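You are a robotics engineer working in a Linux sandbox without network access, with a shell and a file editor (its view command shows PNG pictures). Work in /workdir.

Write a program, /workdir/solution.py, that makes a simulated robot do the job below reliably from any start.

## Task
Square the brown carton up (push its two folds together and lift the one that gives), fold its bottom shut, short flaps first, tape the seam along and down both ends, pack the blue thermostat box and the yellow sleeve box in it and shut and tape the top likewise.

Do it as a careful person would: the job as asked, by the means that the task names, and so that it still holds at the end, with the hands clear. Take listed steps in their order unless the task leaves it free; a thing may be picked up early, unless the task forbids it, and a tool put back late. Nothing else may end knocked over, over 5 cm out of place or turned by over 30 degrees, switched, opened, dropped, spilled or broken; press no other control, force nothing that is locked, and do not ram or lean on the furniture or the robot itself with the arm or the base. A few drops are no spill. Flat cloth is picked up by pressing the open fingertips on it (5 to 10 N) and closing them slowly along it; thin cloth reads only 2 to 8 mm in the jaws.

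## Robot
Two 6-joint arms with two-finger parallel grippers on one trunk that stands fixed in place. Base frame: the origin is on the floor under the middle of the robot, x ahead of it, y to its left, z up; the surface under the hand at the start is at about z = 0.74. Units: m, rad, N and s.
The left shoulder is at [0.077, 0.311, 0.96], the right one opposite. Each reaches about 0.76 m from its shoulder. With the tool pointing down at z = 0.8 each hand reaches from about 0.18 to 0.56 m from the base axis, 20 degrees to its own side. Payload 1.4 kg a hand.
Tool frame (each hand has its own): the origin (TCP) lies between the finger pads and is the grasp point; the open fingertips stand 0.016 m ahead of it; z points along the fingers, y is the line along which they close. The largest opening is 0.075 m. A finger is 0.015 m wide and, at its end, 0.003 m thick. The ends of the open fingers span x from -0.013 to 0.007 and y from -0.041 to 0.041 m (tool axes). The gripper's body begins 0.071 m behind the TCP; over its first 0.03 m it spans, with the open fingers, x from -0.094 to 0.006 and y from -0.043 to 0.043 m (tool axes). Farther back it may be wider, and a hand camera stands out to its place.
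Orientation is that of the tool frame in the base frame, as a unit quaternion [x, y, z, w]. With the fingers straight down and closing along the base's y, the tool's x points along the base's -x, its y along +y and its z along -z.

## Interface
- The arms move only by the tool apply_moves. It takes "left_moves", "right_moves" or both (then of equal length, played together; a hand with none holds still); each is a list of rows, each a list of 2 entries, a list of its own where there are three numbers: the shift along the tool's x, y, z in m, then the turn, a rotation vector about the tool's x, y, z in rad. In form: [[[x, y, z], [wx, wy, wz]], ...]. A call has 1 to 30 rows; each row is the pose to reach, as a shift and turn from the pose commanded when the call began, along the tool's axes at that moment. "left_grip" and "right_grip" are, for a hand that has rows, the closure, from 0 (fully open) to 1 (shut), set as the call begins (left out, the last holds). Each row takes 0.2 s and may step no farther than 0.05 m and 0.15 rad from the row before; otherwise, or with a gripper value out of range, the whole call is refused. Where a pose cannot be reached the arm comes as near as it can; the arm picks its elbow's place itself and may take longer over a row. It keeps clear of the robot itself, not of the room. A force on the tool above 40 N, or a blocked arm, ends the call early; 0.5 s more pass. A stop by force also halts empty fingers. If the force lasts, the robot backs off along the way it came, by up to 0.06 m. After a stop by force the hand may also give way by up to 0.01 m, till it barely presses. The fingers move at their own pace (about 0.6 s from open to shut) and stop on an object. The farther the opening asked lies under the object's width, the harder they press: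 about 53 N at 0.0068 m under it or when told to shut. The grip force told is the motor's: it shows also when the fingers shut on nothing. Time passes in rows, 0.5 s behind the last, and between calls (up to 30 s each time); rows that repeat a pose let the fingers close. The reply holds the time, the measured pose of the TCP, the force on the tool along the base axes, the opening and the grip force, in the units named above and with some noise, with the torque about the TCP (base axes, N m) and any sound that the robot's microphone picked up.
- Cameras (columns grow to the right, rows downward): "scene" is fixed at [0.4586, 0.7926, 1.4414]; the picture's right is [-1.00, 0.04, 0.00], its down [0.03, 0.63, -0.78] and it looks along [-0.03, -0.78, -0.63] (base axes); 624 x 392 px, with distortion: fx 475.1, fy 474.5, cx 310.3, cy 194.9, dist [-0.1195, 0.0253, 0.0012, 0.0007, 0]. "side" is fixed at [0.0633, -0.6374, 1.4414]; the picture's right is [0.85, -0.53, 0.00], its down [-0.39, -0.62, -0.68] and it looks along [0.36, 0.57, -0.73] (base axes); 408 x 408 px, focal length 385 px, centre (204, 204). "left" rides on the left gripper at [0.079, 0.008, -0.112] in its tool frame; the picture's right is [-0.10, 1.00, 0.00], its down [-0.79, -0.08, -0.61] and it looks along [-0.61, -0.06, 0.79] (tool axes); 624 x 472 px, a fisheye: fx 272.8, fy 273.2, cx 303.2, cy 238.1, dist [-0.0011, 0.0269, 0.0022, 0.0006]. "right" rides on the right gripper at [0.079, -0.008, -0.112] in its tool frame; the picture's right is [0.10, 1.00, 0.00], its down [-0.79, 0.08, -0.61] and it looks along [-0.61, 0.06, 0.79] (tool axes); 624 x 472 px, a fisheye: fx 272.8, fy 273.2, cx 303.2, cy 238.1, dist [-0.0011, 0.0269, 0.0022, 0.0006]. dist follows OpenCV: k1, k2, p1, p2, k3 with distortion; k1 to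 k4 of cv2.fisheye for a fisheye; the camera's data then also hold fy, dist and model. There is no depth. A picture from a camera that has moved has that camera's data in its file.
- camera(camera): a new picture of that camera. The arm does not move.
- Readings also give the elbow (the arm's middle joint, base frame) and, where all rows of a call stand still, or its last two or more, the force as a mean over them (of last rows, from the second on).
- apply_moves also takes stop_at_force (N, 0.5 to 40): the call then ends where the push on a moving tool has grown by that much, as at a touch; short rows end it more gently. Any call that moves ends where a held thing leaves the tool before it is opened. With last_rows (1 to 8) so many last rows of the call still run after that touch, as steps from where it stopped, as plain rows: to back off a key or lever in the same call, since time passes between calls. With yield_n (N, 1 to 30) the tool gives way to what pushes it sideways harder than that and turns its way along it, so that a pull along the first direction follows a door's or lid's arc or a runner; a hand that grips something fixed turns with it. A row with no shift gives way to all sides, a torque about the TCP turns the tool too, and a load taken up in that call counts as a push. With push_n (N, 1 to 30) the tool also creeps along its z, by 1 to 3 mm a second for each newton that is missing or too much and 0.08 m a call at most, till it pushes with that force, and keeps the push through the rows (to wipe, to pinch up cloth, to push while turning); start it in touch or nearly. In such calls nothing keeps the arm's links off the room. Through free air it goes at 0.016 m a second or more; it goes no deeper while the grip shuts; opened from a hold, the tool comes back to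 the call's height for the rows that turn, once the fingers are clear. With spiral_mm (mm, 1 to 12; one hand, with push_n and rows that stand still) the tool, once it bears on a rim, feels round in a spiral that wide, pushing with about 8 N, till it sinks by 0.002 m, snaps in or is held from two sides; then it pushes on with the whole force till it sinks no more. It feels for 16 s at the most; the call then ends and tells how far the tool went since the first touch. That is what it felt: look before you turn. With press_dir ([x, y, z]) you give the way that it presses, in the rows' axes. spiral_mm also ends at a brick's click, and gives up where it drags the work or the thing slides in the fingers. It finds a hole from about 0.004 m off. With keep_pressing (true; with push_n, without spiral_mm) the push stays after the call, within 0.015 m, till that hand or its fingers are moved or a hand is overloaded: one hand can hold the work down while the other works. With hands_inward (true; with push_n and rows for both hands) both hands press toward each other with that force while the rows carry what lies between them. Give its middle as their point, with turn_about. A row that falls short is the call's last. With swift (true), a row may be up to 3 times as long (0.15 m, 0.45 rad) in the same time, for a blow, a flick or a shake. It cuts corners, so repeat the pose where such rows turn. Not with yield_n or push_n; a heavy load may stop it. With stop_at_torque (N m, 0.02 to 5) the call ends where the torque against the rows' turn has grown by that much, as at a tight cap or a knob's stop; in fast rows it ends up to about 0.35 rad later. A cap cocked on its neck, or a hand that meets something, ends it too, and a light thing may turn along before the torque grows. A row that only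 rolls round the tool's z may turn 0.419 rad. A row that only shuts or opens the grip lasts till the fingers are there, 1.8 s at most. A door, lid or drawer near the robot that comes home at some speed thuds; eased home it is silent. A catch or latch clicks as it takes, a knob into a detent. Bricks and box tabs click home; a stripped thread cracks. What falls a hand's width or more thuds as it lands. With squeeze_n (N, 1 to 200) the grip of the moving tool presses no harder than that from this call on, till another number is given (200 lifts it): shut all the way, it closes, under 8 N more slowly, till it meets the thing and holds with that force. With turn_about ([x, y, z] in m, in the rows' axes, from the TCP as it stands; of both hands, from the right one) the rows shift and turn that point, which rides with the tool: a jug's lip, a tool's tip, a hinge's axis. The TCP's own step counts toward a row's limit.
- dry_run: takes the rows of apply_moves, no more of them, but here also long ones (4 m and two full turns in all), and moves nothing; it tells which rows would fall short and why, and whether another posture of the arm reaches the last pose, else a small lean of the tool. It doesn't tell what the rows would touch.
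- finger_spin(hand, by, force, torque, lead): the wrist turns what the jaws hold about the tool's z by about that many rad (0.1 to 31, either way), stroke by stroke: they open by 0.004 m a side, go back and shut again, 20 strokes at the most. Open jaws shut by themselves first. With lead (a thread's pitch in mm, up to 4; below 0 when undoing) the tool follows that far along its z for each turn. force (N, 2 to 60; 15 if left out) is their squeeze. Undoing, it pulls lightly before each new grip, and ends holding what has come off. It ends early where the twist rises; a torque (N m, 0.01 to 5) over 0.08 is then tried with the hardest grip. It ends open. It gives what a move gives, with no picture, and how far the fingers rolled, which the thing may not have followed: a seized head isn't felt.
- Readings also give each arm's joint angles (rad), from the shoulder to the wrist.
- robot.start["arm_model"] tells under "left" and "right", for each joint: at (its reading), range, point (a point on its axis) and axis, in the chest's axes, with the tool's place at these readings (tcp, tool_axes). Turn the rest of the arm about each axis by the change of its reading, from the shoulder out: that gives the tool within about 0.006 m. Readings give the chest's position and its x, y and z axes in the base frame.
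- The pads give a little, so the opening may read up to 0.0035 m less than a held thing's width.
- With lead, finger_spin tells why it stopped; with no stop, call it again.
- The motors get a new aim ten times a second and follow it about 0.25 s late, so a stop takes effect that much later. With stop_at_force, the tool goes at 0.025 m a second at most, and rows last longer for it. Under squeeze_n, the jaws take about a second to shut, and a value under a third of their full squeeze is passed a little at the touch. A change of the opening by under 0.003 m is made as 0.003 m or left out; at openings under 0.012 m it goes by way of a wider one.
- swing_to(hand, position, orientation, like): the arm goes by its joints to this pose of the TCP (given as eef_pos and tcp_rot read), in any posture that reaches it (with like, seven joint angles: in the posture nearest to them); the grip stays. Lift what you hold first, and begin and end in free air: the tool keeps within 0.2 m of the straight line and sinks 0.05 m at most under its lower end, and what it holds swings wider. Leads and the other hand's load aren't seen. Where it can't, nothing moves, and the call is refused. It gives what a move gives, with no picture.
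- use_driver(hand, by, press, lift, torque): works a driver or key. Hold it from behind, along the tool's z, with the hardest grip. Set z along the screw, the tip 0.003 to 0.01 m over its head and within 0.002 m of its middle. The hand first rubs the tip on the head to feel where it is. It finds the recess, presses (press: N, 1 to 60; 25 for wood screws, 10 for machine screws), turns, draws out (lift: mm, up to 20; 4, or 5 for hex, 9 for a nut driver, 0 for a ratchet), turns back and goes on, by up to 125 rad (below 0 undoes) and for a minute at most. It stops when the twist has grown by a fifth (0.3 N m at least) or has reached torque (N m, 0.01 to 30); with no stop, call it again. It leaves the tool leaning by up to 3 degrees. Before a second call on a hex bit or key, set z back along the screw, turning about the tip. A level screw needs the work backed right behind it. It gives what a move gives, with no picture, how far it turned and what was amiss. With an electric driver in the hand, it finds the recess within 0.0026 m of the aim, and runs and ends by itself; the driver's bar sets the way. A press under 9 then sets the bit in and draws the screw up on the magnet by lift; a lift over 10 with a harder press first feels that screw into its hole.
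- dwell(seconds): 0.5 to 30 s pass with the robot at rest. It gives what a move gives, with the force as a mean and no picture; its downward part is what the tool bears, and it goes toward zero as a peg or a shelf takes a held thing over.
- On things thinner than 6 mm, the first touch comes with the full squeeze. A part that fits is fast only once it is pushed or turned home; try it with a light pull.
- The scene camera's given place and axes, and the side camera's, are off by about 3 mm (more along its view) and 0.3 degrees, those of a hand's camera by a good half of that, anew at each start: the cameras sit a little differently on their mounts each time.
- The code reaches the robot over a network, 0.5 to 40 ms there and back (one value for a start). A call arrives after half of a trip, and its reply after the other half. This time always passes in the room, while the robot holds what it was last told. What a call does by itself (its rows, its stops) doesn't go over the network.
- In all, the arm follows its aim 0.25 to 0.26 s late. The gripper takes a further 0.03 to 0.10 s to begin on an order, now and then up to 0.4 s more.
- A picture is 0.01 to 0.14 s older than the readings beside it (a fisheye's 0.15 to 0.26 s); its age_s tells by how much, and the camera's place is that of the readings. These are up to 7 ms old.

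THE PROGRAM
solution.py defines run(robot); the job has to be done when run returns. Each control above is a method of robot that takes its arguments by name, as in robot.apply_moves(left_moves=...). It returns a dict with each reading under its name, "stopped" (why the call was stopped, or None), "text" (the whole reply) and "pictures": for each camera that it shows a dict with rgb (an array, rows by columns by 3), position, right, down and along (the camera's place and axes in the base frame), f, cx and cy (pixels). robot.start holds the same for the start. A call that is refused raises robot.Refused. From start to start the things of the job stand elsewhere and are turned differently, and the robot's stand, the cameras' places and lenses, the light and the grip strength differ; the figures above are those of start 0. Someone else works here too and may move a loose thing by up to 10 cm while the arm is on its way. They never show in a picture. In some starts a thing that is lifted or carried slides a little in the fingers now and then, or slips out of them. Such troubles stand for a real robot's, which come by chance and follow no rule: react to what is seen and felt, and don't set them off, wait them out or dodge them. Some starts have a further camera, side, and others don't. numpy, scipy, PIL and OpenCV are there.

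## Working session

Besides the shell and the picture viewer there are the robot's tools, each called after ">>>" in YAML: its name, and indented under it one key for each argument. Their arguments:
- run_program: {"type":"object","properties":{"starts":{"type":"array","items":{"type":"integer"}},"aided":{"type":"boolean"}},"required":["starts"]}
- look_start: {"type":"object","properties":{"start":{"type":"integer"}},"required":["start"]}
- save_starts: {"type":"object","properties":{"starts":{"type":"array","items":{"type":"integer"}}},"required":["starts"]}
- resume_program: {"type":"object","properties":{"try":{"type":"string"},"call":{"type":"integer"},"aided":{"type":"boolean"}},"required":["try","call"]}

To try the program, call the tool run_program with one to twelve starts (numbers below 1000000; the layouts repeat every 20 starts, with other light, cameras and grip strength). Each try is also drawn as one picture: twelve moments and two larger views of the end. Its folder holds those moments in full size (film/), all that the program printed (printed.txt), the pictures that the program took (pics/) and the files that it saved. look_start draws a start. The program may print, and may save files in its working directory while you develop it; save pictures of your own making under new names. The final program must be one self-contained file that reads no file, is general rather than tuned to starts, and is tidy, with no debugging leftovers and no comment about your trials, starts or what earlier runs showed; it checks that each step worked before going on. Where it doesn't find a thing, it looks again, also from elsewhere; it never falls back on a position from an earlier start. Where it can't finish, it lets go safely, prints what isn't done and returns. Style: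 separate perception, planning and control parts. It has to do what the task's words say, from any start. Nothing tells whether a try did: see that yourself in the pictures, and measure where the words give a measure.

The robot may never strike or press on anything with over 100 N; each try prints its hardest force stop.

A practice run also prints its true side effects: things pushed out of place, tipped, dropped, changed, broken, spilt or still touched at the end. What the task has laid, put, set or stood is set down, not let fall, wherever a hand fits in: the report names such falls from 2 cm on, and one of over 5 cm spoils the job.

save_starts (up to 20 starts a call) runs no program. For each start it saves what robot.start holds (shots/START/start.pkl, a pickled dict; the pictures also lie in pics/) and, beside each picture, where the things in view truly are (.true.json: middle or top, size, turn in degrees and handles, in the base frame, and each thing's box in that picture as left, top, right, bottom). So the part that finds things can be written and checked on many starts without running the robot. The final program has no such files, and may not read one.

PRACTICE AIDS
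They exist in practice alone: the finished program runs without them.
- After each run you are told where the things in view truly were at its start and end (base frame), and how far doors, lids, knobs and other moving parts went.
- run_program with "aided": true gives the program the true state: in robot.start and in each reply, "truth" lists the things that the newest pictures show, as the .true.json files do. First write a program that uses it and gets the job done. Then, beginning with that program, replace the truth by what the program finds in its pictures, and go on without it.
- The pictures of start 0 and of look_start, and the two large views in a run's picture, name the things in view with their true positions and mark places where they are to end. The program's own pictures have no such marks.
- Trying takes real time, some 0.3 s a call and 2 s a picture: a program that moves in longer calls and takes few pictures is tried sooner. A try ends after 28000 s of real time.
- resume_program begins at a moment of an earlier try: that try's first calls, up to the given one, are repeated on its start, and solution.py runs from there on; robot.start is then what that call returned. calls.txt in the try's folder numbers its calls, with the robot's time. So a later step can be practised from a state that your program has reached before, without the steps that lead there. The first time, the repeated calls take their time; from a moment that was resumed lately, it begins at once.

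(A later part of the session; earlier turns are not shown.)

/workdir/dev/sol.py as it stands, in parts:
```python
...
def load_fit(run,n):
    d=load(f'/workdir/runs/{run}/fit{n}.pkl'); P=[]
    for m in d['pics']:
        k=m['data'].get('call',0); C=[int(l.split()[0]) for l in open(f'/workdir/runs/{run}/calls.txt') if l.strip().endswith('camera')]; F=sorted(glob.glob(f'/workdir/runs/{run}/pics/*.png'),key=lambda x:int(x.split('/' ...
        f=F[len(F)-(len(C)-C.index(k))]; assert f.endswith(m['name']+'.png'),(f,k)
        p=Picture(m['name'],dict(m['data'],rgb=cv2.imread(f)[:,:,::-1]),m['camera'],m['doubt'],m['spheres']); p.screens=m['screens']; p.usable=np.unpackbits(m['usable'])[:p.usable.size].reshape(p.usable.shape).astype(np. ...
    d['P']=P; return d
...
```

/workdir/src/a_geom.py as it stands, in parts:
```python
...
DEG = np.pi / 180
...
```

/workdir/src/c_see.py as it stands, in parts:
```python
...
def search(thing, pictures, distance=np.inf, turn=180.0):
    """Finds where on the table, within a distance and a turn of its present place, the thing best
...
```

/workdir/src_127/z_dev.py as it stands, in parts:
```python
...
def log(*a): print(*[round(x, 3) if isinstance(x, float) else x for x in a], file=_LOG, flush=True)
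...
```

```bash
cd /workdir && sed -n 388,398p runs/130_start6027/log.txt | cut -c1-120; n=$(grep -n "step 5 " runs/130_start6027/log.txt | cut -d: -f1); m=$(grep -n "step 6 " runs/130_start6027/log.txt | cut -d: -f1); sed -n "${n},${m}p" runs/130_start6027/log.txt | cut -c1-175; a=$(grep -n "^def slide_into_place" src/h_carton.py | cut -d: -f1); sed -n "$a,150p" src/h_carton.py
```

```text
 [387] t=658 r [ 0.376 -0.668  0.828] e[-0.  2. -4.] 1.1d F[-0. -0. -2.] w0.075
# [389] fit67 tape g q=1.00 sc12/12 ri79/79 x=0.428 y=-0.599 yaw=43 sd2.4 err [-1. -1.  0.] yaw -0.1 tilt 0 handle [-1. 
 [390] t=660 l [0.408 0.016 0.968] e[-4. -0.  1.] 0.5d F[-4.  1. -1.] w0.000 r [ 0.375 -0.67   0.831] e[-1.  0. -1.] 0.6
 [391] t=664 l [0.338 0.131 0.912] e[-3.  1. -1.] 0.7d F[ 4.  0. -2.] w0.000
 [393] t=668 r [ 0.595 -0.312  0.897] e[ 1. -1. -1.] 0.6d F[ 5. -2. -2.] w0.000
# [396] fit68 carton q=0.79 le78/82 ri50/86 sc31/37 si27/31 x=0.399 y=-0.097 yaw=39 sway=0 sd2.0  n[0 2 0] f[ 1  0 -1] l
tape [67. 62. 61. 89. 89. 90. 81. 77. 10.  6. 67. 73. 70. 73. 73. 68. 64.]
 [397] t=672 l [0.326 0.018 1.014] e[-4. -0.  1.] 0.6d F[-5.  2. -3.] w0.000
 [399] t=675 r [ 0.515 -0.243  0.963] e[ 2. -2. -3.] 1.1d F[ 6. -2. -0.] w0.000
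# [402] fit69 carton q=0.80 le81/85 ri50/86 sc32/37 si27/31 le56/61 ri64/94 sc18/19 si17/18 x=0.399 y=-0.098 yaw=40 sway
tape [67. 62. 61. 89. 89. 90. 85. 82. 55.  6. 66. 80. 70. 73. 77. 76. 75.]
== step 5 square_up at call 104 t=170 real=170
choose open the carton  0.026
 [105] t=172 l [0.483 0.051 0.794] e[ 0. -0.  2.] 0.8d F[-1.  1.  1.] w0.000
 [106] t=175 r [ 0.369 -0.372  0.793] e[-2. -1.  0.] 0.7d F[-3.  3.  3.] w0.000
# [109] fit21 carton q=0.99 sc32/33 le65/65 ri71/71 x=0.427 y=-0.159 yaw=-15 sd2.1  n[-1  1  0] f[-3  1  0] l[-1  1  0] r[-3  1  0] | 
 [110] t=177 l [0.481 0.046 0.748] e[-0. -1.  2.] 0.2d F[-7.  2.  3.] w0.000 r [ 0.369 -0.365  0.753] e[-1. -3.  5.] 0.6d F[-1. -5.  9.] w0.000
lag {'left': -0.004025866128947286, 'right': -6.938677593559817e-05}
 [111] t=178 l [0.48  0.041 0.748] e[1. 1. 4.] 1.0d F[8. 4. 4.] w0.000
 [112] t=180 l [0.479 0.035 0.748] e[2. 1. 8.] 1.6d F[-4.  6.  8.] w0.000 r [ 0.372 -0.355  0.758] e[-1. -1. -2.] 0.3d F[ 2. -3. -3.] w0.000
 [113] t=182 l [0.474 0.026 0.748] e[7. 5. 5.] 1.0d F[-0. 11.  8.] w0.000 r [ 0.373 -0.34   0.76 ] e[ -2. -10.  -8.] 3.7d F[ -1. -11.   1.] w0.000
@@ lack 1.277
 [114] t=185 l [0.476 0.029 0.748] e[-1. -5.  8.] 2.5d F[ 2. -1.  3.] w0.000 r [ 0.372 -0.353  0.76 ] e[-1.  0. -1.] 0.2d F[ 2. -2. -3.] w0.000
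 [115] t=187 l [0.472 0.024 0.748] e[5. 3. 6.] 1.1d F[6. 9. 6.] w0.000 r [ 0.373 -0.343  0.759] e[ -1. -12. -10.] 4.5d F[-4. -7.  2.] w0.000
@@ lack 1.865
 [116] t=190 l [0.475 0.029 0.748] e[-1. -5.  8.] 2.5d F[ 1. -1.  2.] w0.000 r [ 0.372 -0.354  0.762] e[-1. -0. -0.] 0.3d F[ 2. -3. -1.] w0.000
 [117] t=192 l [0.471 0.021 0.748] e[ 3. -0.  6.] 1.3d F[-3.  5.  5.] w0.000 r [ 0.373 -0.331  0.77 ] e[-1. -1. -1.] 0.7d F[-2.  2.  1.] w0.000
@@ lack -8.615
 [118] t=195 l [0.474 0.026 0.748] e[-2. -7.  8.] 2.9d F[ 5. -4.  2.] w0.000 r [ 0.372 -0.353  0.76 ] e[-1. -0. -0.] 0.2d F[ 2. -4. -2.] w0.000
 [119] t=197 l [0.471 0.024 0.748] e[4. 3. 6.] 0.9d F[7. 8. 6.] w0.000 r [ 0.373 -0.343  0.758] e[ -1. -13. -11.] 4.8d F[ -2. -11.   0.] w0.000
@@ lack 2.769
 [120] t=201 l [0.472 0.026 0.748] e[8. 9. 4.] 1.3d F[ 6. 16.  8.] w0.000 r [ 0.384 -0.329  0.833] e[  1. -32. -23.] 11.3d F[ -5. -20.   1.] w0.000
 [121] t=202 l [0.471 0.025 0.749] e[10. 14.  1.] 2.6d F[-0.  4.  2.] w0.000 r [ 0.383 -0.325  0.835] e[  0. -34. -24.] 12.9d F[-1. -4.  0.] w0.000
   TEXT ['stopped in row 4 (right hand): the force on the tool passed its limit at 40 N (the readings are from after the stop); the commanded pose is now the measured one']
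T [122] half [0.451, -0.09, 0.744] -105.0 1 lw=29 rw=29
0.008
# [125] fit22 carton q=0.82 sc32/32 le68/75 ri69/99 x=0.432 y=-0.156 yaw=-15 wall=30 sd3.7  n[-2 -3 -2] f[-2 -4 -3] l[-2 -3  0] r[-2 -3 -3] | lw=29
 [126] t=205 l [0.471 0.025 0.748] e[ 0. -2.  8.] 1.6d F[-4.  6.  8.] w0.000 r [ 0.41  -0.208  0.912] e[-1.  2.  9.] 2.7d F[ 0. -2. -1.] w0.000
 [127] t=208 l [0.473 0.027 0.746] e[-0. -5. 10.] 2.8d F[6. 6. 7.] w0.000 r [ 0.38  -0.314  0.847] e[-2.  4.  7.] 2.5d F[-2. -7.  8.] w0.000
 [128] t=210 l [0.483 0.049 0.767] e[-1. -4. -2.] 0.4d F[ 0. -1. -2.] w0.000 r [ 0.372 -0.35   0.865] e[1. 7. 2.] 3.1d F[-1.  1. -2.] w0.000
# [131] fit23 carton q=0.95 sc35/35 le82/90 ri78/80 x=0.436 y=-0.151 yaw=-18 wall=30 sd1.9  n[0 2 0] f[-2  1  0] l[0 2 0] r[-2  2 -1] | lw=30
 [132] t=212 l [0.498 0.046 0.772] e[-1. -3.  1.] 0.4d F[-8.  2.  3.] w0.000
 [133] t=213 r [ 0.37  -0.342  0.845] e[1. 7. 4.] 3.0d F[ 1. -2. -1.] w0.000
# [136] fit24 carton q=0.91 sc35/35 le67/73 ri80/91 x=0.435 y=-0.151 yaw=-18 wall=30 sd2.0  n[-1  2  0] f[-2  1  0] l[-1  2 -1] r[-2  2 -1] | lw=30
 [137] t=215 r [ 0.37  -0.343  0.845] e[-0. -0. -0.] 0.0d F[-2. -0. -0.] w0.030
 [138] t=221 l [0.49  0.031 0.747] e[2. 1. 8.] 2.1d F[3. 4. 7.] w0.000 r [ 0.438 -0.138  0.892] e[1. 4. 4.] 1.7d F[-5. -1.  4.] w0.029
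T [139] 110 [0.46, -0.082, 0.743] -108.0 1 lw=111 rw=111
 [140] t=225 r [ 0.452 -0.095  0.864] e[1. 3. 2.] 1.4d F[-4. -2.  2.] w0.029 l [0.508 0.084 0.773] e[-0.  1. -3.] 0.4d F[-2. -0.  0.] w0.000
T [141] far [0.458, -0.089, 0.742] -108.0 0 lw=134 rw=134
 [142] t=230 l [0.52 0.12 0.83] e[-1. -0. -2.] 0.4d F[ 3.  0. -0.] w0.000 r [ 0.383 -0.289  0.915] e[-2.  2. -1.] 0.5d F[-0.  1. -2.] w0.029
# [145] fit25 carton q=0.96 sc46/46 le76/81 ri86/90 x=0.449 y=-0.117 yaw=-18 wall=66 sd1.8  n[0 1 0] f[0 1 0] l[0 0 0] r[0 0 0] | lw=66
== step 6 stand_bottom_up at call 145 t=230 real=249
def slide_into_place(cell):
    """Drags the flat carton, with a fingertip of each hand, to where it can be worked on."""
    body, goal = cell.body, flat_place(cell)
    for allowed in (0.02, 0.025, 0.035):
        if cell.things["carton"].moved_from(goal) < allowed:
            return
        _, ways = cell.approach("carton", plan_sliding, goal)
        cell.expect(goal)
        body.move(step=0.012, rest=2, **{hand: way[:3] for hand, way in ways.items()})
        body.move(step=0.012, rest=2, **{hand: way[3:-2] for hand, way in ways.items()})
        body.move(rest=3, **{hand: way[-2:] for hand, way in ways.items()})
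        cell.look("carton")
    if cell.things["carton"].moved_from(goal) > 0.04:
        raise Trouble("the flat carton does not slide")


def feel_for_table(cell):
    """Sets the fingertips on the table beside the folds. Returns the carton and its folds."""
    body, (carton, folds) = cell.body, cell.approach("carton", plan_opening)
    beside = folds.chord(carton.wall) * Y + [0, -0.018, 0.0042]
    touches = {"left": folds.left(out=0.018, down=2), "right": folds.edge("right", beside, -2 * Z)}
    body.move(step=0.012, rest=3, **{hand: [p, p.raised(-0.005)] for hand, p in touches.items()})
    folds.lag = {hand: body.pose(hand).p[2] - pose.p[2] for hand, pose in touches.items()}
    log('lag', folds.lag) #dev
    if max(folds.lag.values()) > 0.005:
        body.move(rest=2, **{hand: [pose.raised(0.06)] for hand, pose in touches.items()})
        for name in [*BOXES, "tape gun"]:
            cell.look(name)
        raise Trouble("something lies in the way beside the carton")
    return carton, folds


def close_in_on_folds(cell, folds, wall):
    """The right fingertip tries over again until it bears at just the height of its fold. A hand
    that presses on the table reads 3 mm lower than it is."""
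    body, height, lack = cell.body, folds.right(wall).p[2] + 0.003, 0.0015
    body.move(step=0.005, left=[folds.left(0, 0.01, 1)])
    for _ in range(4):
        folds.lag["right"] += np.clip(lack, -0.0025, 0.0025)
        body.move(step=0.005, rest=2, left=[folds.left(0, 0.002, 2)],
                  right=[folds.right(wall, out=0.018), folds.right(wall, out=0.008)])
        body.move(step=0.005, rest=2, **folds.squeezing([wall], 6))
        lack = height - body.pose("right").p[2]
        log('@@ lack', lack * 1e3) #dev
        if abs(lack) < 0.0012:
            return


def open_carton(cell):
    """Pushes the flat carton's two folds together and lifts the right one as it gives."""
    flat, folds = feel_for_table(cell)
    body, wall, rest = cell.body, 40, flat.wall
    cell.expect(flat, flat.sheared(25.0, "near"))
    close_in_on_folds(cell, folds, flat.wall)
    with suppress(Stopped):
        body.move(step=0.008, rest=2, **folds.squeezing(np.linspace(flat.wall, wall, 6), 8))
        for push in (11, 14, 17, 20, 24):
            if folds.outside(wall, body.pose("right")) > 0.008:
                body.move(step=0.004, rest=3, **folds.squeezing([wall], push))
    tell('half'); log(folds.outside(wall, body.pose("right"))) #dev
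    opened = cell.measure([flat.sheared(wall, "near")], cell.eyes.take("scene", *HANDS), 0.01, 5)
    if opened and opened.wall > 25:
        body.move(step=0.015, **folds.squeezing(np.linspace(wall, 85, 6), 3))
        wall, rest = 85, 36.0
    body.move(step=0.02, **folds.squeezing(np.linspace(wall, rest - 2, 6), 1))
    body.move(rest=2, left=[folds.left(out=0.025).raised(0.02)],
              right=[folds.right(rest, out=0.03), folds.right(rest, out=0.04).raised(0.02)])
    cell.expect(flat.sheared(max(rest, 10.0), "near"))
    cell.look("carton")


def crease_walls(cell):
    """Takes the raised fold on until the walls are bent well past square, since they spring back.
    The left fingertip keeps the carton from sliding until the wall leans over it. The right jaws
    give way as the fold widens between them."""
    body, (carton, folds) = cell.body, cell.approach("carton", plan_creasing_walls)
    cell.expect(carton.sheared(64.0, "near"))
    body.grip(["right"], AJAR, squeeze=14, rows=3)
    way_in = [folds.astride(carton.wall, out=out).raised(up)
              for out, up in ((0.05, 0.02), (0.014, 0.007))]
    body.move(step=0.01,
              left=[folds.left(out=0.02).raised(0.012), folds.left(out=0.008), folds.left(down=3)],
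              right=way_in + [folds.astride(wall, 2) for wall in np.linspace(carton.wall, 110, 8)])
    tell('110') #dev
    body.move(step=0.008, rest=4, right=[folds.astride(wall, 3) for wall in (117, 124, 131)],
              left=[folds.left(out=out).raised(0.4 * out) for out in (0, 0.015, 0.06)])
    tell('far') #dev
    body.move(step=0.02, rest=2, left=[folds.left(out=0.1).raised(0.08)],
              right=[folds.astride(wall) for wall in np.linspace(132, 58, 8)]
              + [folds.astride(58).backed(0.06)])
    cell.look("carton")


def make_room_for_folds(cell):
    clear_the_table(cell)
    if cell.things["carton"].moved_from(flat_place(cell)) > 0.04:
        slide_into_place(cell)
    if not out_of_the_way(cell.things["tape gun"].base):
        lay_gun_ready(cell)


def square_up(cell):
    """Walls that spring back far have not been bent enough to stay square."""
    for wanted in (60, 58, 55, 52):
        if cell.things["carton"].wall < 5:
            make_room_for_folds(cell)
        if cell.things["carton"].wall < 15:
            open_carton(cell)
        if cell.things["carton"].wall >= 15:
            crease_walls(cell)
        if cell.things["carton"].wall > wanted:
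            return
    raise Trouble("the carton has not opened")


def pinch_card(cell, hand):
    """Shuts a hand on a flap. Returns whether it has it."""
    cell.engaged.add(hand)
    cell.body.grip([hand], 1, rows=6)
    return 0.0012 < cell.body.opening[hand] < 0.012


def release_card(cell, hand):
    """Opens a hand on a flap and draws it off along its fingers."""
    body = cell.body
    pose = body.pose(hand)
    body.move(grip=AJAR, rest=3, **{hand: [pose]})
    body.move(step=0.012, rest=2, **{hand: [pose.backed(0.06)]})
    cell.engaged.discard(hand)


def stand_up(cell):
    """Takes the lying carton by its upper flap and stands it on its far end. The hand holds on."""
    body = cell.body
    _, (goal, way) = cell.approach("carton", plan_standing_up, grip=0)
    body.grip(["right"], 0, rows=1)
    body.move(step=0.01, right=way[:2])
    cell.engaged.add("right")
    body.move(step=0.02, grip=1, right=way[2:3])
    if not pinch_card(cell, "right"):
        raise Trouble("the upper flap is not between the fingers")
    cell.expect(goal)
    body.move(step=0.012, turn=2.5, right=way[3:], rest=3)
    body.relax("right")
```

```bash
cd /workdir && dev/sp <<'E'
ims=[]
for n in (68,69):
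    d=load_fit('130_start6027',n)
    for p in d['P'][-4:-2]: ims.append(np.uint8(p.data['rgb'][:,:,::-1]).copy())
cv2.imwrite('/workdir/v/a.png',np.vstack([np.hstack(ims[:2]),np.hstack(ims[2:])]))
E
sed -n 272,388p runs/130_start6027/log.txt | grep -n "roller\|TEXT\|held\|pitch=" | cut -c1-150 | tail -22
```

```text
3:   TEXT ['heard: thud']
57:# [338] fit60 tape g q=0.09 ri7/74 x=0.077 y=-0.017 z=-0.019 yaw=1 pitch=30 roll=180 sd2.6 err [-3. -4. 21.] yaw -0.7 tilt 8 handle [-4. -4.  8.]
69:held [-0.015  0.001 -0.008]
78:# [362] fit65 tape g q=0.92 ri44/48 x=0.060 y=-0.017 z=0.047 yaw=0 pitch=-18 roll=180 sd3.3 err [ 3. -2. -2.] yaw -18.3 tilt 99 handle [10.  2. -0.
81:   roller [   7. -148.  -46.] tilt [-0.7 -4.1  1.5] carton [1. 1. 1.]
83:   TEXT ['heard: rip']
85:   roller [   9. -120.  -49.] tilt [-0.7 -4.1  1.5] carton [1. 1. 1.]
87:   TEXT ['heard: rip']
89:   roller [   8. -121.   -5.] tilt [-1.  -4.5  1.7] carton [1. 1. 1.]
91:   TEXT ['heard: rip, rip, snap, rip']
93:   roller [15. -1. 16.] tilt [-0.5 -6.   0.6] carton [1. 1. 1.]
96:   TEXT ['heard: rip, rip']
98:   TEXT ['heard: rip, rip']
100:   roller [ 7. 87. 16.] tilt [-2.3 -2.   3.4] carton [4. 2. 1.]
102:   TEXT ['heard: rip, rip']
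104:   roller [ 12. 123. -50.] tilt [ 0.7 -2.3  4. ] carton [4. 1. 1.]
106:   TEXT ['heard: snap']
108:   roller [ 12. 121. -50.] tilt [-0.1 -3.5  3.1] carton [ 5. -4.  1.]
113:# [383] fit66 tape g q=0.94 ri45/48 x=0.061 y=-0.017 z=0.050 yaw=0 pitch=-21 roll=180 sd3.3 err [1. 2. 3.] yaw 0.3 tilt 5 handle [ 1.  1. -1.]
```

View /workdir/v/a.png

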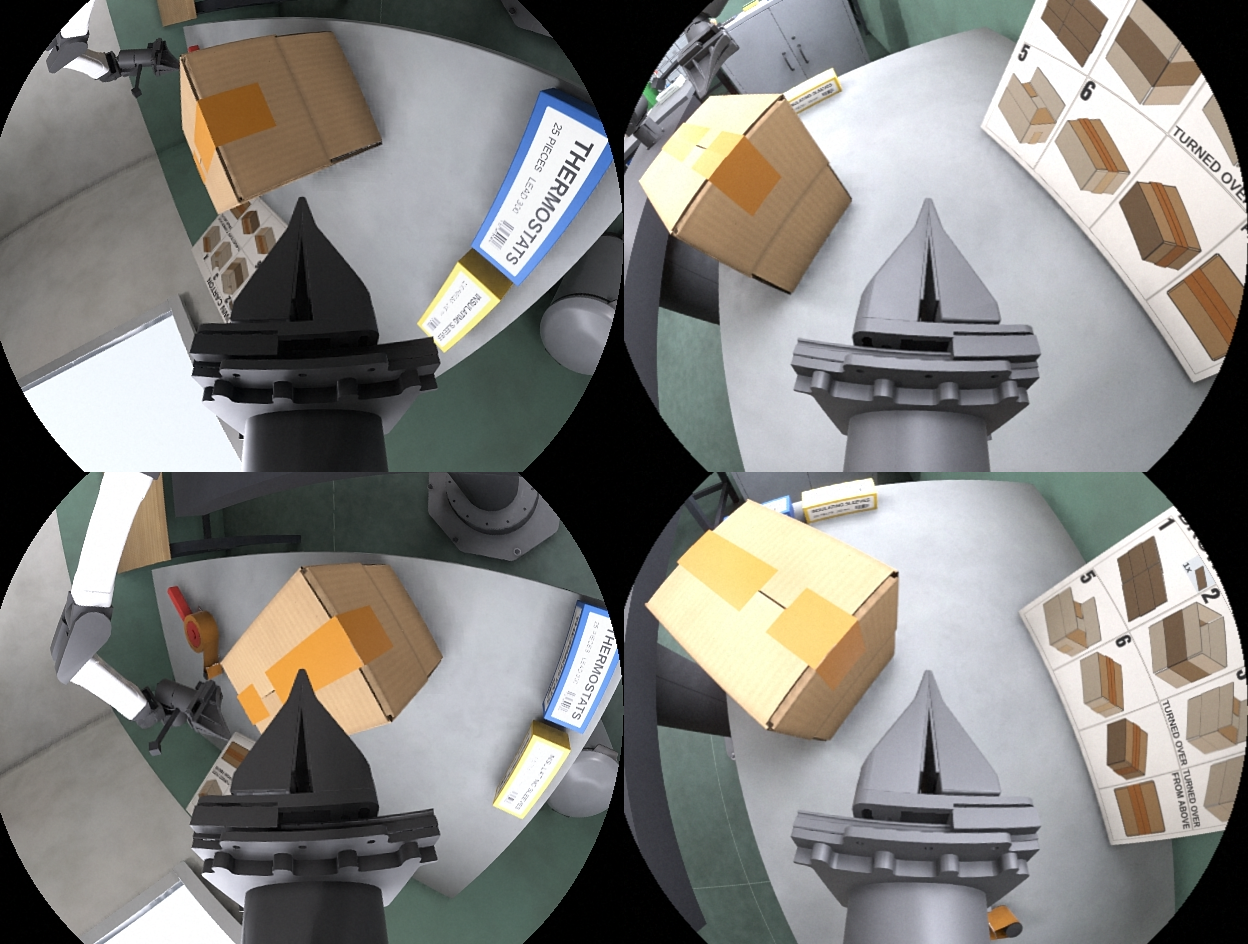

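```bash
cd /workdir && python3 - <<'E'
import glob,re,numpy as np
rows=[]
for f in glob.glob('runs/*/log.txt'):
    r=f.split('/')[1]
    try: k=int(r.split('_')[0])
    except: continue
    if k<95: continue
    L=open(f).read().split('\n')
    for i,l in enumerate(L):
        if l.startswith('T [') and '(0, 0.0138' in l and i+1<len(L) and 'roller' in L[i+1]:
            v=[float(x) for x in re.findall(r'-?\d+\.\d*',L[i+1])]
            snap='snap' in L[i-1]
            p=[m for m in (re.search(r'tape g.*pitch=(-?\d+)',x) for x in L[max(0,i-20):i]) if m]
            rows.append((r,snap,v,int(p[-1][1]) if p else None))
print(len(rows),sum(r[1] for r in rows))
V=np.array([r[2][:6] for r in rows]); print(np.percentile(V,[0,5,25,50,75,95,100],axis=0).round(1))
for r in rows:
    if r[1] or abs(r[2][4])>3.5 or abs(r[2][0])>9: print(r)
print(np.percentile([r[3] for r in rows if r[3] is not None],[0,5,25,50,75,95,100]))
E
grep -l "does not stick" runs/1[0-2]*/printed.txt runs/1[0-2]*/log.txt 2>/dev/null | head -20
```

```text
71 1
[[-6.  -4.  13.  -1.7 -6.  -0.1]
 [-3.  -2.  13.  -1.3 -3.2 -0.1]
 [-1.   1.  14.  -0.7 -2.   0.1]
 [ 2.   3.  14.  -0.5 -1.1  0.1]
 [ 4.   4.  15.  -0.1 -0.6  0.2]
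 [11.   8.5 15.   0.6  0.6  0.3]
 [15.  10.  17.   1.1  1.4  0.6]]
('102_start3034', False, [11.0, -4.0, 14.0, -1.0, -2.6, 0.2, 1.0, -4.0, -0.0], -15)
('130_start6027', True, [15.0, -1.0, 16.0, -0.5, -6.0, 0.6, 1.0, 1.0, 1.0], -18)
('102_start3027', False, [12.0, -3.0, 14.0, -0.8, -3.9, 0.4, -2.0, -4.0, -0.0], -19)
('102_start3028', False, [11.0, 2.0, 15.0, -0.7, -3.4, 0.3, 1.0, 1.0, 0.0], -16)
('118_start4014', False, [13.0, 6.0, 14.0, -0.5, -3.4, 0.3, 0.0, -1.0, -0.0], -15)
[-19. -17. -16. -15. -15. -14. -14.]
```

```bash
cd /workdir && cat > /tmp/st.py <<'E'
import glob,re,sys,numpy as np
np.set_printoptions(precision=1,suppress=True,linewidth=160)
lo=int(sys.argv[1]); rows=[]
num=lambda s:[float(x) for x in re.findall(r'-?\d+\.\d*',s)]
for f in sorted(glob.glob('/workdir/runs/*/log.txt')):
    r=f.split('/')[3]
    try: k=int(r.split('_')[0])
    except: continue
    if k<lo: continue
    L=open(f).read().split('\n')
    for i,l in enumerate(L):
        m=re.search(r'tape g q=\S+ .*x=(\S+) y=\S+ z=(\S+) yaw=\S+ pitch=(\S+) .*err \[(.*?)\].*tilt (\d+) handle \[(.*?)\]',l)
        if not m or int(m[5])<60: continue
        R=[num(x) for x in L[i:i+34] if 'roller [' in x]
        if len(R)!=7: continue
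        u=np.array([.8,.6,0]); c=np.dot(num(m[4]),u); h=np.dot(num(m[6]),u)
        rows.append((r,[float(m[1])*1e3,float(m[2])*1e3,float(m[3]),c,h,c+(c-h)*1.52]+[x[0] for x in R]+[R[0][4],R[3][4],R[5][4]]+[R[0][6],R[5][6]]))
V=np.array([r[1] for r in rows]); print('x z pitch | errC errH errRoller | roller x at 7 stages | tilt 0 3 5 | carton x 0 5',len(V))
print('mean',V.mean(0)); print('sd  ',V.std(0)); print('corr with mid x',np.round([np.corrcoef(V[:,k],V[:,9])[0,1] for k in range(V.shape[1])],2).tolist())
for r,v in sorted(rows,key=lambda r:-abs(r[1][9]))[:int(sys.argv[2])]: print(r[:3],r[-4:],np.array(v))
E
python3 /tmp/st.py 95 12
```

```text
x z pitch | errC errH errRoller | roller x at 7 stages | tilt 0 3 5 | carton x 0 5 71
mean [ 57.1  40.1 -15.2   0.8   1.6  -0.5  -0.1   1.4   0.3   2.2  -3.5  -1.    2.2  -1.   -1.2  -0.2  -0.5  -0.1]
sd   [1.8 2.8 0.9 1.9 3.1 3.2 3.2 3.  3.2 4.2 3.9 4.2 3.7 1.1 1.3 0.6 2.1 2.4]
corr with mid x [0.24, 0.16, -0.06, -0.05, 0.25, -0.44, 0.42, 0.48, 0.33, 1.0, 0.42, 0.59, 0.68, -0.38, -0.79, -0.41, 0.1, 0.24]
130 6027 [ 60.   47.  -18.    1.2   9.2 -11.    7.    9.    8.   15.    7.   12.   12.   -4.1  -6.   -2.3   1.    4. ]
118 4014 [ 58.   41.  -15.   -1.8  -0.2  -4.2   1.    3.    2.   13.   -8.   -3.    3.   -1.3  -3.4   0.6   0.   -0. ]
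102 3027 [ 56.   46.  -19.    1.2   5.6  -5.5   4.    5.    5.   12.    1.    5.    8.   -3.   -3.9  -1.2  -2.   -2. ]
102 3028 [ 59.   43.  -16.   -0.6   1.8  -4.2   6.    7.    2.   11.    2.    4.    7.   -2.5  -3.4  -0.8   0.    4. ]
102 3034 [ 55.   38.  -15.   -0.2  -0.8   0.7   2.    2.    1.   11.   -6.    1.    7.   -0.5  -2.6  -0.3   1.    1. ]
129 6002 [ 59.   41.  -14.   -3.   -2.   -4.5   3.    8.    5.    8.    2.    5.    9.   -1.3  -1.6  -0.5   2.    3. ]
129 6002 [ 58.   45.  -15.   -3.2   0.6  -9.   10.   12.   10.    8.    7.   12.   13.   -2.6  -2.2  -1.4   5.    5. ]
102 3028 [ 56.   37.  -15.   -1.2  -1.2  -1.2   1.    1.    1.    7.   -1.    2.    5.   -0.1  -1.3   0.    2.    1. ]
102 3029 [ 55.   43.  -16.    0.8   3.8  -3.8   7.    5.    4.    7.    0.    6.    6.   -2.5  -2.9  -1.2   2.    2. ]
130 6005 [ 57.   42.  -15.    1.6   1.8   1.3  -3.    0.   -1.    7.   -2.    4.    7.   -0.4  -2.   -0.1  -2.   -2. ]
102 3031 [ 58.   39.  -14.   -3.4  -4.   -2.5  -0.    1.    2.    6.   -3.    1.    2.   -0.   -0.3   0.3  -3.   -1. ]
118 4012 [ 59.   40.  -14.    0.4   3.6  -4.5   1.    4.    1.    6.    1.    1.    6.   -1.6  -2.4  -0.4   1.    2. ]
```

```bash
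cd /workdir && for r in 118_start4014 102_start3034 130_start6027 130_start6011; do echo == $r; grep -B3 -A1 "(0, 0.0138" runs/$r/log.txt | grep -v "^T \[\|^--" | cut -c1-130 | head -8; done; dev/sp <<'E'
import re
rows=[]
for f in sorted(glob.glob('/workdir/runs/*/log.txt')):
    r=f.split('/')[3]
    try: k=int(r.split('_')[0])
    except: continue
    if k<95: continue
    try: J=np.loadtxt(f.replace('log.txt','joints.txt'),ndmin=2)
    except Exception: continue
    L=open(f).read().split('\n')
    for i,l in enumerate(L):
        if l.startswith('T [') and '(0, 0.0138' in l and 'roller' in L[i+1]:
            c=int(re.search(r'\[(\d+)\]',l)[1])-1; v=[float(x) for x in re.findall(r'-?\d+\.\d*',L[i+1])]
            p=[x for x in L[i-6:i] if 'roller [' in x]
            j=J[(J[:,0]==c)&(J[:,1]==1)]
            if len(j) and p: j=j[0]; rows.append([v[0]-float(re.findall(r'-?\d+\.\d*',p[-1])[0]),*j[3:9],*((j[9:15]-j[3:9])/DEG)])
V=np.array(rows); print(len(V)); print(V.mean(0)); print(V.std(0)); print([round(np.corrcoef(V[:,0],V[:,k])[0,1],2) for k in range(13)]); print(V[np.argsort(-V[:,0])[:6]].round(2))
E
```

```text
== 118_start4014
   roller [   2. -121.   -2.] tilt [-2.5 -1.1  0.4] carton [-0. -1.  1.]
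 [264] t=441 r [ 0.416 -0.133  1.132] e[-2.  3.  3.] 1.5d F[ 2. -1.  0.] w0.022
   TEXT ['heard: rip, rip, rip']
   roller [ 6. 10. 15.] tilt [-0.2 -2.   0.2] carton [ 1. -0.  1.]
   roller [   2. -122.  -13.] tilt [-2.1 -1.4  0.5] carton [ 0. -1. -0.]
 [440] t=762 r [ 0.409 -0.141  1.064] e[3. 3. 8.] 2.9d F[ 3. -2.  5.] w0.022
   TEXT ['heard: rip, rip, rip']
   roller [13.  6. 14.] tilt [-0.5 -3.4  0.3] carton [ 0. -1. -0.]
== 102_start3034
   roller [  -3. -128.   -7.] tilt [-2.1 -0.2  0.1] carton [-2. -6.  1.]
 [229] t=394 r [ 0.434 -0.133  1.133] e[2. 0. 5.] 1.1d F[-3. -0. -2.] w0.022
   TEXT ['heard: rip, rip, rip']
   roller [ 3.  0. 15.] tilt [-0.6 -1.5  0.1] carton [-1. -6.  1.]
   roller [   1. -125.  -11.] tilt [-1.4 -0.3  0.1] carton [ 1. -4. -0.]
 [449] t=788 r [ 0.429 -0.138  1.061] e[ 5. -0.  9.] 2.0d F[ 2. -1.  4.] w0.022
   TEXT ['heard: rip, rip, rip']
   roller [11. -4. 14.] tilt [-1.  -2.6  0.2] carton [ 1. -4. -0.]
== 130_start6027
   roller [   8. -121.   -5.] tilt [-1.  -4.5  1.7] carton [1. 1. 1.]
 [369] t=608 r [ 0.431 -0.135  1.138] e[ 6. -1.  4.] 1.3d F[ 4. -1.  4.] w0.022
   TEXT ['heard: rip, rip, snap, rip']
   roller [15. -1. 16.] tilt [-0.5 -6.   0.6] carton [1. 1. 1.]
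   roller [  -1. -117.   -5.] tilt [-0.4 -1.4  0.5] carton [-0.  4.  1.]
 [447] t=738 r [ 0.441 -0.131  1.132] e[2. 1. 4.] 1.7d F[ 5. -1.  4.] w0.022
   TEXT ['heard: rip, rip, rip']
   roller [ 6.  3. 15.] tilt [-0.3 -2.9  0.3] carton [-0.  4.  1.]
== 130_start6011
   roller [  -3. -122.   -5.] tilt [-1.4 -0.2  0.1] carton [1. 0. 1.]
 [254] t=422 r [ 0.424 -0.142  1.134] e[-3. -1.  4.] 0.8d F[ 3. -1.  2.] w0.022
   TEXT ['heard: rip, rip']
   roller [-2.  3. 14.] tilt [-0.3 -0.2  0. ] carton [1. 0. 1.]
   roller [  -1. -121.   -4.] tilt [-1.1 -0.2  0.1] carton [ 0. -0. -0.]
 [426] t=748 r [ 0.419 -0.143  1.061] e[-3. -1.  3.] 0.9d F[ 4. -1.  3.] w0.022
   TEXT ['heard: rip, rip']
   roller [-3.  2. 13.] tilt [-0.4 -0.2  0. ] carton [ 0. -0. -0.]
71
[ 1.944  0.26  -0.331  2.164  0.032  1.192  0.015 -0.041 -0.051 -0.061 -0.507  0.065  0.523]
[4.396 0.047 0.078 0.166 0.151 0.083 0.053 0.267 0.367 0.39  0.842 0.417 0.209]
[1.0, -0.08, 0.14, -0.22, 0.12, -0.19, -0.09, -0.04, 0.15, 0.12, -0.83, 0.1, 0.38]
[[11.    0.25 -0.32  2.33 -0.08  1.2   0.04  0.8  -0.61  1.   -3.34  1.53  1.  ]
 [10.    0.27 -0.26  2.31 -0.15  1.27  0.06 -0.38  0.16 -0.36 -1.88 -0.13  0.58]
 [10.    0.26 -0.29  1.99  0.14  1.14  0.03 -0.    0.11  0.06 -1.3   0.4   0.6 ]
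 [ 9.    0.23 -0.3   2.01  0.16  1.13 -0.04  0.05 -0.1  -0.05 -1.34  0.05  0.54]
 [ 8.    0.31 -0.36  2.35 -0.16  1.29 -0.02  0.17  0.3   0.16 -1.73  0.21  0.3 ]
 [ 8.    0.26 -0.38  2.05  0.09  1.14  0.03 -0.1  -0.24  0.46 -1.64 -0.22  0.51]]/tmp/s2.py:9: UserWarning: loadtxt: input contained no data: "/workdir/runs/115_start4004/joints.txt"
  try: J=np.loadtxt(f.replace('log.txt','joints.txt'),ndmin=2)
```

```bash
cd /workdir && ls && wc -l src/*.py && cat dev/final.sh dev/build.sh && cat src/x_exp.py
```

```text
__pycache__
dev
final_087.py
final_093.py
final_096.py
final_103.py
final_127.py
pics
runs
shots
solution.py
src
src_088
src_127
src_before_move
src_before_recovery
src_before_split
start0
v
   342 src/a_geom.py
   305 src/b_things.py
   409 src/c_see.py
   174 src/d_plan.py
   648 src/e_ways.py
   294 src/f_control.py
   209 src/g_steps.py
   246 src/h_carton.py
   106 src/i_flaps.py
   222 src/j_tape.py
    21 src/x_exp.py
   124 src/y_run.py
    89 src/z_dev.py
  3189 total
#!/bin/bash
# final build: no harness, no #dev lines
cd /workdir; cat $(ls src/[a-y]_*.py | grep -v x_exp) | grep -v '#dev$' > solution.py; python3 -m py_compile solution.py; grep -nE '\b(log|tell|log_fit|tell_gun|_D)\(' solution.py | grep -v np.log; wc -l solution.py
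#!/bin/bash
# build.sh [last step or -] [step rundirs...]  -> development build (resumes at that step in whichever run matches)
cd /workdir; L=${1:--}; [ "$L" = - ] && L=None; S=$2; shift; shift
( cat src/[a-z]_*.py; echo "LAST=$L"; if [ -n "$S" ]; then echo "RESUME=('$*'.split(),$S)"; for d in $*; do echo $d $(grep "== step $S " runs/$d/log.txt) >&2; done; else echo "RESUME=None"; fi ) > solution.py

# ---- fault injection (practice only): the gun is let fall once per seam, at a random row
_I = dict(cell=None, rng=None, due={})
_ci = Cell.__init__
def _init(s, robot):
    _ci(s, robot); _I['cell'] = s; _I['rng'] = np.random.default_rng(int(abs(sum(robot.start['pictures']['scene']['position'])) * 1e5))
Cell.__init__ = _init
_pl = Body._play
def _play(s, rows, closure, **options):
    c = _I['cell']
    for h in rows:
        if c.held[h] and c.held[h].name == 'tape gun' and s.opening[h] > 0.01 and closure is None and len(rows) == 1 and not any(np.any(f) for f, _ in s.loads[h]):
            seam = len(c.packed); k = _I['due'].setdefault(seam, int(_I['rng'].integers(12, 120)))
            _I['due'][seam] -= len(rows[h])
            if 0 < k <= len(rows[h]):
                _pl(s, {h: rows[h][:k]}, None); log('!! INJECT gun', h, s.pose(h).p)
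                for cl in (0.55, 1.0):
                    with suppress(Stopped): _pl(s, {h: [s.aims[h]] * 4}, cl)
                raise Stopped('injected slip')
    return _pl(s, rows, closure, **options)
Body._play = _play
```

```bash
cd /workdir && grep -n "^def \|^class " src/d_plan.py src/e_ways.py src/g_steps.py src/b_things.py
```

```text
src/d_plan.py:12:class Room:
src/d_plan.py:40:def gap_between(one_arm, other_arm):
src/d_plan.py:50:def ease(rooms, ways):
src/d_plan.py:62:def choose(options, rate, what, enough=0.02, least=-0.007):
src/d_plan.py:78:def sample_routes(knots, count):
src/d_plan.py:90:class RouteSearch:
src/d_plan.py:131:def find_route(room, start, goal):
src/d_plan.py:146:def viewpoints(room, mount, target, near=0.2, far=0.42, steepness=35, aside=0.4):
src/d_plan.py:165:def spread_out(postures, start, count):
src/e_ways.py:7:def from_first(ways):
src/e_ways.py:12:def possible(plan, *arguments):
src/e_ways.py:19:def tip_at(point, R):
src/e_ways.py:24:def pressing(point, R, force):
src/e_ways.py:28:def hover(pose, height=0.035):
src/e_ways.py:33:def grasp_ease(rooms, hand, pose):
src/e_ways.py:37:def plan_taking(cell, thing, hand, plan, *arguments):
src/e_ways.py:49:def in_slot(box):
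src/e_ways.py:54:def gaps_at(thing, places, blocks):
src/e_ways.py:61:def clear_places(cell, thing, spots):
src/e_ways.py:67:def plan_move(cell, thing, hand, spots):
src/e_ways.py:83:def spare_place(cell, hand):
src/e_ways.py:94:def plan_laying_flat(cell, thing, hand):
src/e_ways.py:111:def raking_way(block, out, dip):
src/e_ways.py:120:def outstretched(arm, point, dip, side):
src/e_ways.py:126:def dragging_way(block, out, arm, dip, side):
src/e_ways.py:134:def raking_line(cell, thing):
src/e_ways.py:143:def plan_raking(cell, thing):
src/e_ways.py:152:def plan_toppling(cell, gun):
src/e_ways.py:170:def drawn_back(cell, carton, gap=0.015):
src/e_ways.py:178:def flat_place(cell):
src/e_ways.py:187:def sliding_way(carton, goal, hand, azimuth, dip, x):
src/e_ways.py:197:def plan_sliding(cell, carton, goal):
src/e_ways.py:209:class Folds:
src/e_ways.py:250:def plan_opening(_cell, carton):
src/e_ways.py:256:def plan_creasing_walls(_cell, carton):
src/e_ways.py:267:def tipping(carton, goal, first_bend, grip):
src/e_ways.py:283:def plan_standing_up(cell, carton):
src/e_ways.py:294:def plan_drawing_in(cell, carton, place):
src/e_ways.py:304:def truing_way(carton, goal, style):
src/e_ways.py:313:def plan_truing(cell, carton):
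src/e_ways.py:326:def between_tips(hand, pivot, yaw, pitch, force=0.0, out=0.0):
src/e_ways.py:333:def squeezing_way(hand, stages):
src/e_ways.py:344:def plan_squeezing(cell, options):
src/e_ways.py:352:def plan_rolling(cell, carton, goal, landed, spot, goal_spot):
src/e_ways.py:368:def plan_shifting(cell, carton, goal):
src/e_ways.py:383:def creasing_ways(carton, pitch):
src/e_ways.py:397:def plan_creasing(cell, carton):
src/e_ways.py:402:def spreading_ways(carton, lean, along):
src/e_ways.py:415:def plan_spreading(cell, carton):
src/e_ways.py:421:def short_flap_ways(carton, azimuth):
src/e_ways.py:446:def plan_short_flaps(cell, carton):
src/e_ways.py:452:def flap_grip(carton, hand, bend, pitch, lead=0, back=0.0):
src/e_ways.py:459:def long_flap_way(carton, hand, pitch, lead):
src/e_ways.py:467:def plan_long_flap(cell, carton, hand):
src/e_ways.py:495:def gun_ease(cell, places, grasps, hand="right"):
src/e_ways.py:500:def plan_gun_move(cell, gun, hand, place):
src/e_ways.py:505:def plan_using_gun(_cell, gun, _hand):
src/e_ways.py:509:def plan_turning_over(cell, gun, hand):
src/e_ways.py:523:def out_of_the_way(place):
src/e_ways.py:528:def ready_place(cell, gun):
src/e_ways.py:537:def home_place(cell):
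src/e_ways.py:563:def roller_way(carton, held, path):
src/e_ways.py:573:def holding(carton, azimuth, height, force=0.0):
src/e_ways.py:579:def keeping(carton, azimuth, height, force=0.0):
src/e_ways.py:585:def taping_styles(cell, carton):
src/e_ways.py:600:def taping_place(cell, pitch):
src/e_ways.py:615:def plan_holding(cell, carton):
src/e_ways.py:625:def floor(cell):
src/e_ways.py:630:def way_in(carton, height, across=0.0):
src/e_ways.py:637:def plan_going_in(_cell, carton):
src/e_ways.py:641:def plan_packing(cell, box, hand):
src/g_steps.py:7:def survey(cell):
src/g_steps.py:24:def find_leaflet(cell, pictures):
src/g_steps.py:32:def calibrate(cell):
src/g_steps.py:58:def find_things(cell):
src/g_steps.py:77:def close_on(cell, hand, name, grasp):
src/g_steps.py:91:def take(cell, hand, name, plan, *arguments):
src/g_steps.py:103:def lift(cell, hand, height):
src/g_steps.py:108:def holds(cell, hand):
src/g_steps.py:112:def feel_and_look(cell, hand):
src/g_steps.py:128:def held_steady(cell, hand):
src/g_steps.py:135:def let_go(cell, hand, closure=0.0):
src/g_steps.py:145:def set_down(cell, hand, place):
src/g_steps.py:158:def put(cell, hand, place):
src/g_steps.py:163:def move_thing(cell, hand, name, spots):
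src/g_steps.py:169:def lay_flat(cell, hand, name):
src/g_steps.py:177:def nudge(cell, name, plan):
src/g_steps.py:187:def advance(cell, things, *goals):
src/g_steps.py:200:def clear_the_table(cell):
src/b_things.py:7:class Thing:
src/b_things.py:70:class Box(Thing):
src/b_things.py:123:class Gun(Thing):
src/b_things.py:183:class Leaflet(Thing):
src/b_things.py:214:class Carton(Thing):
```

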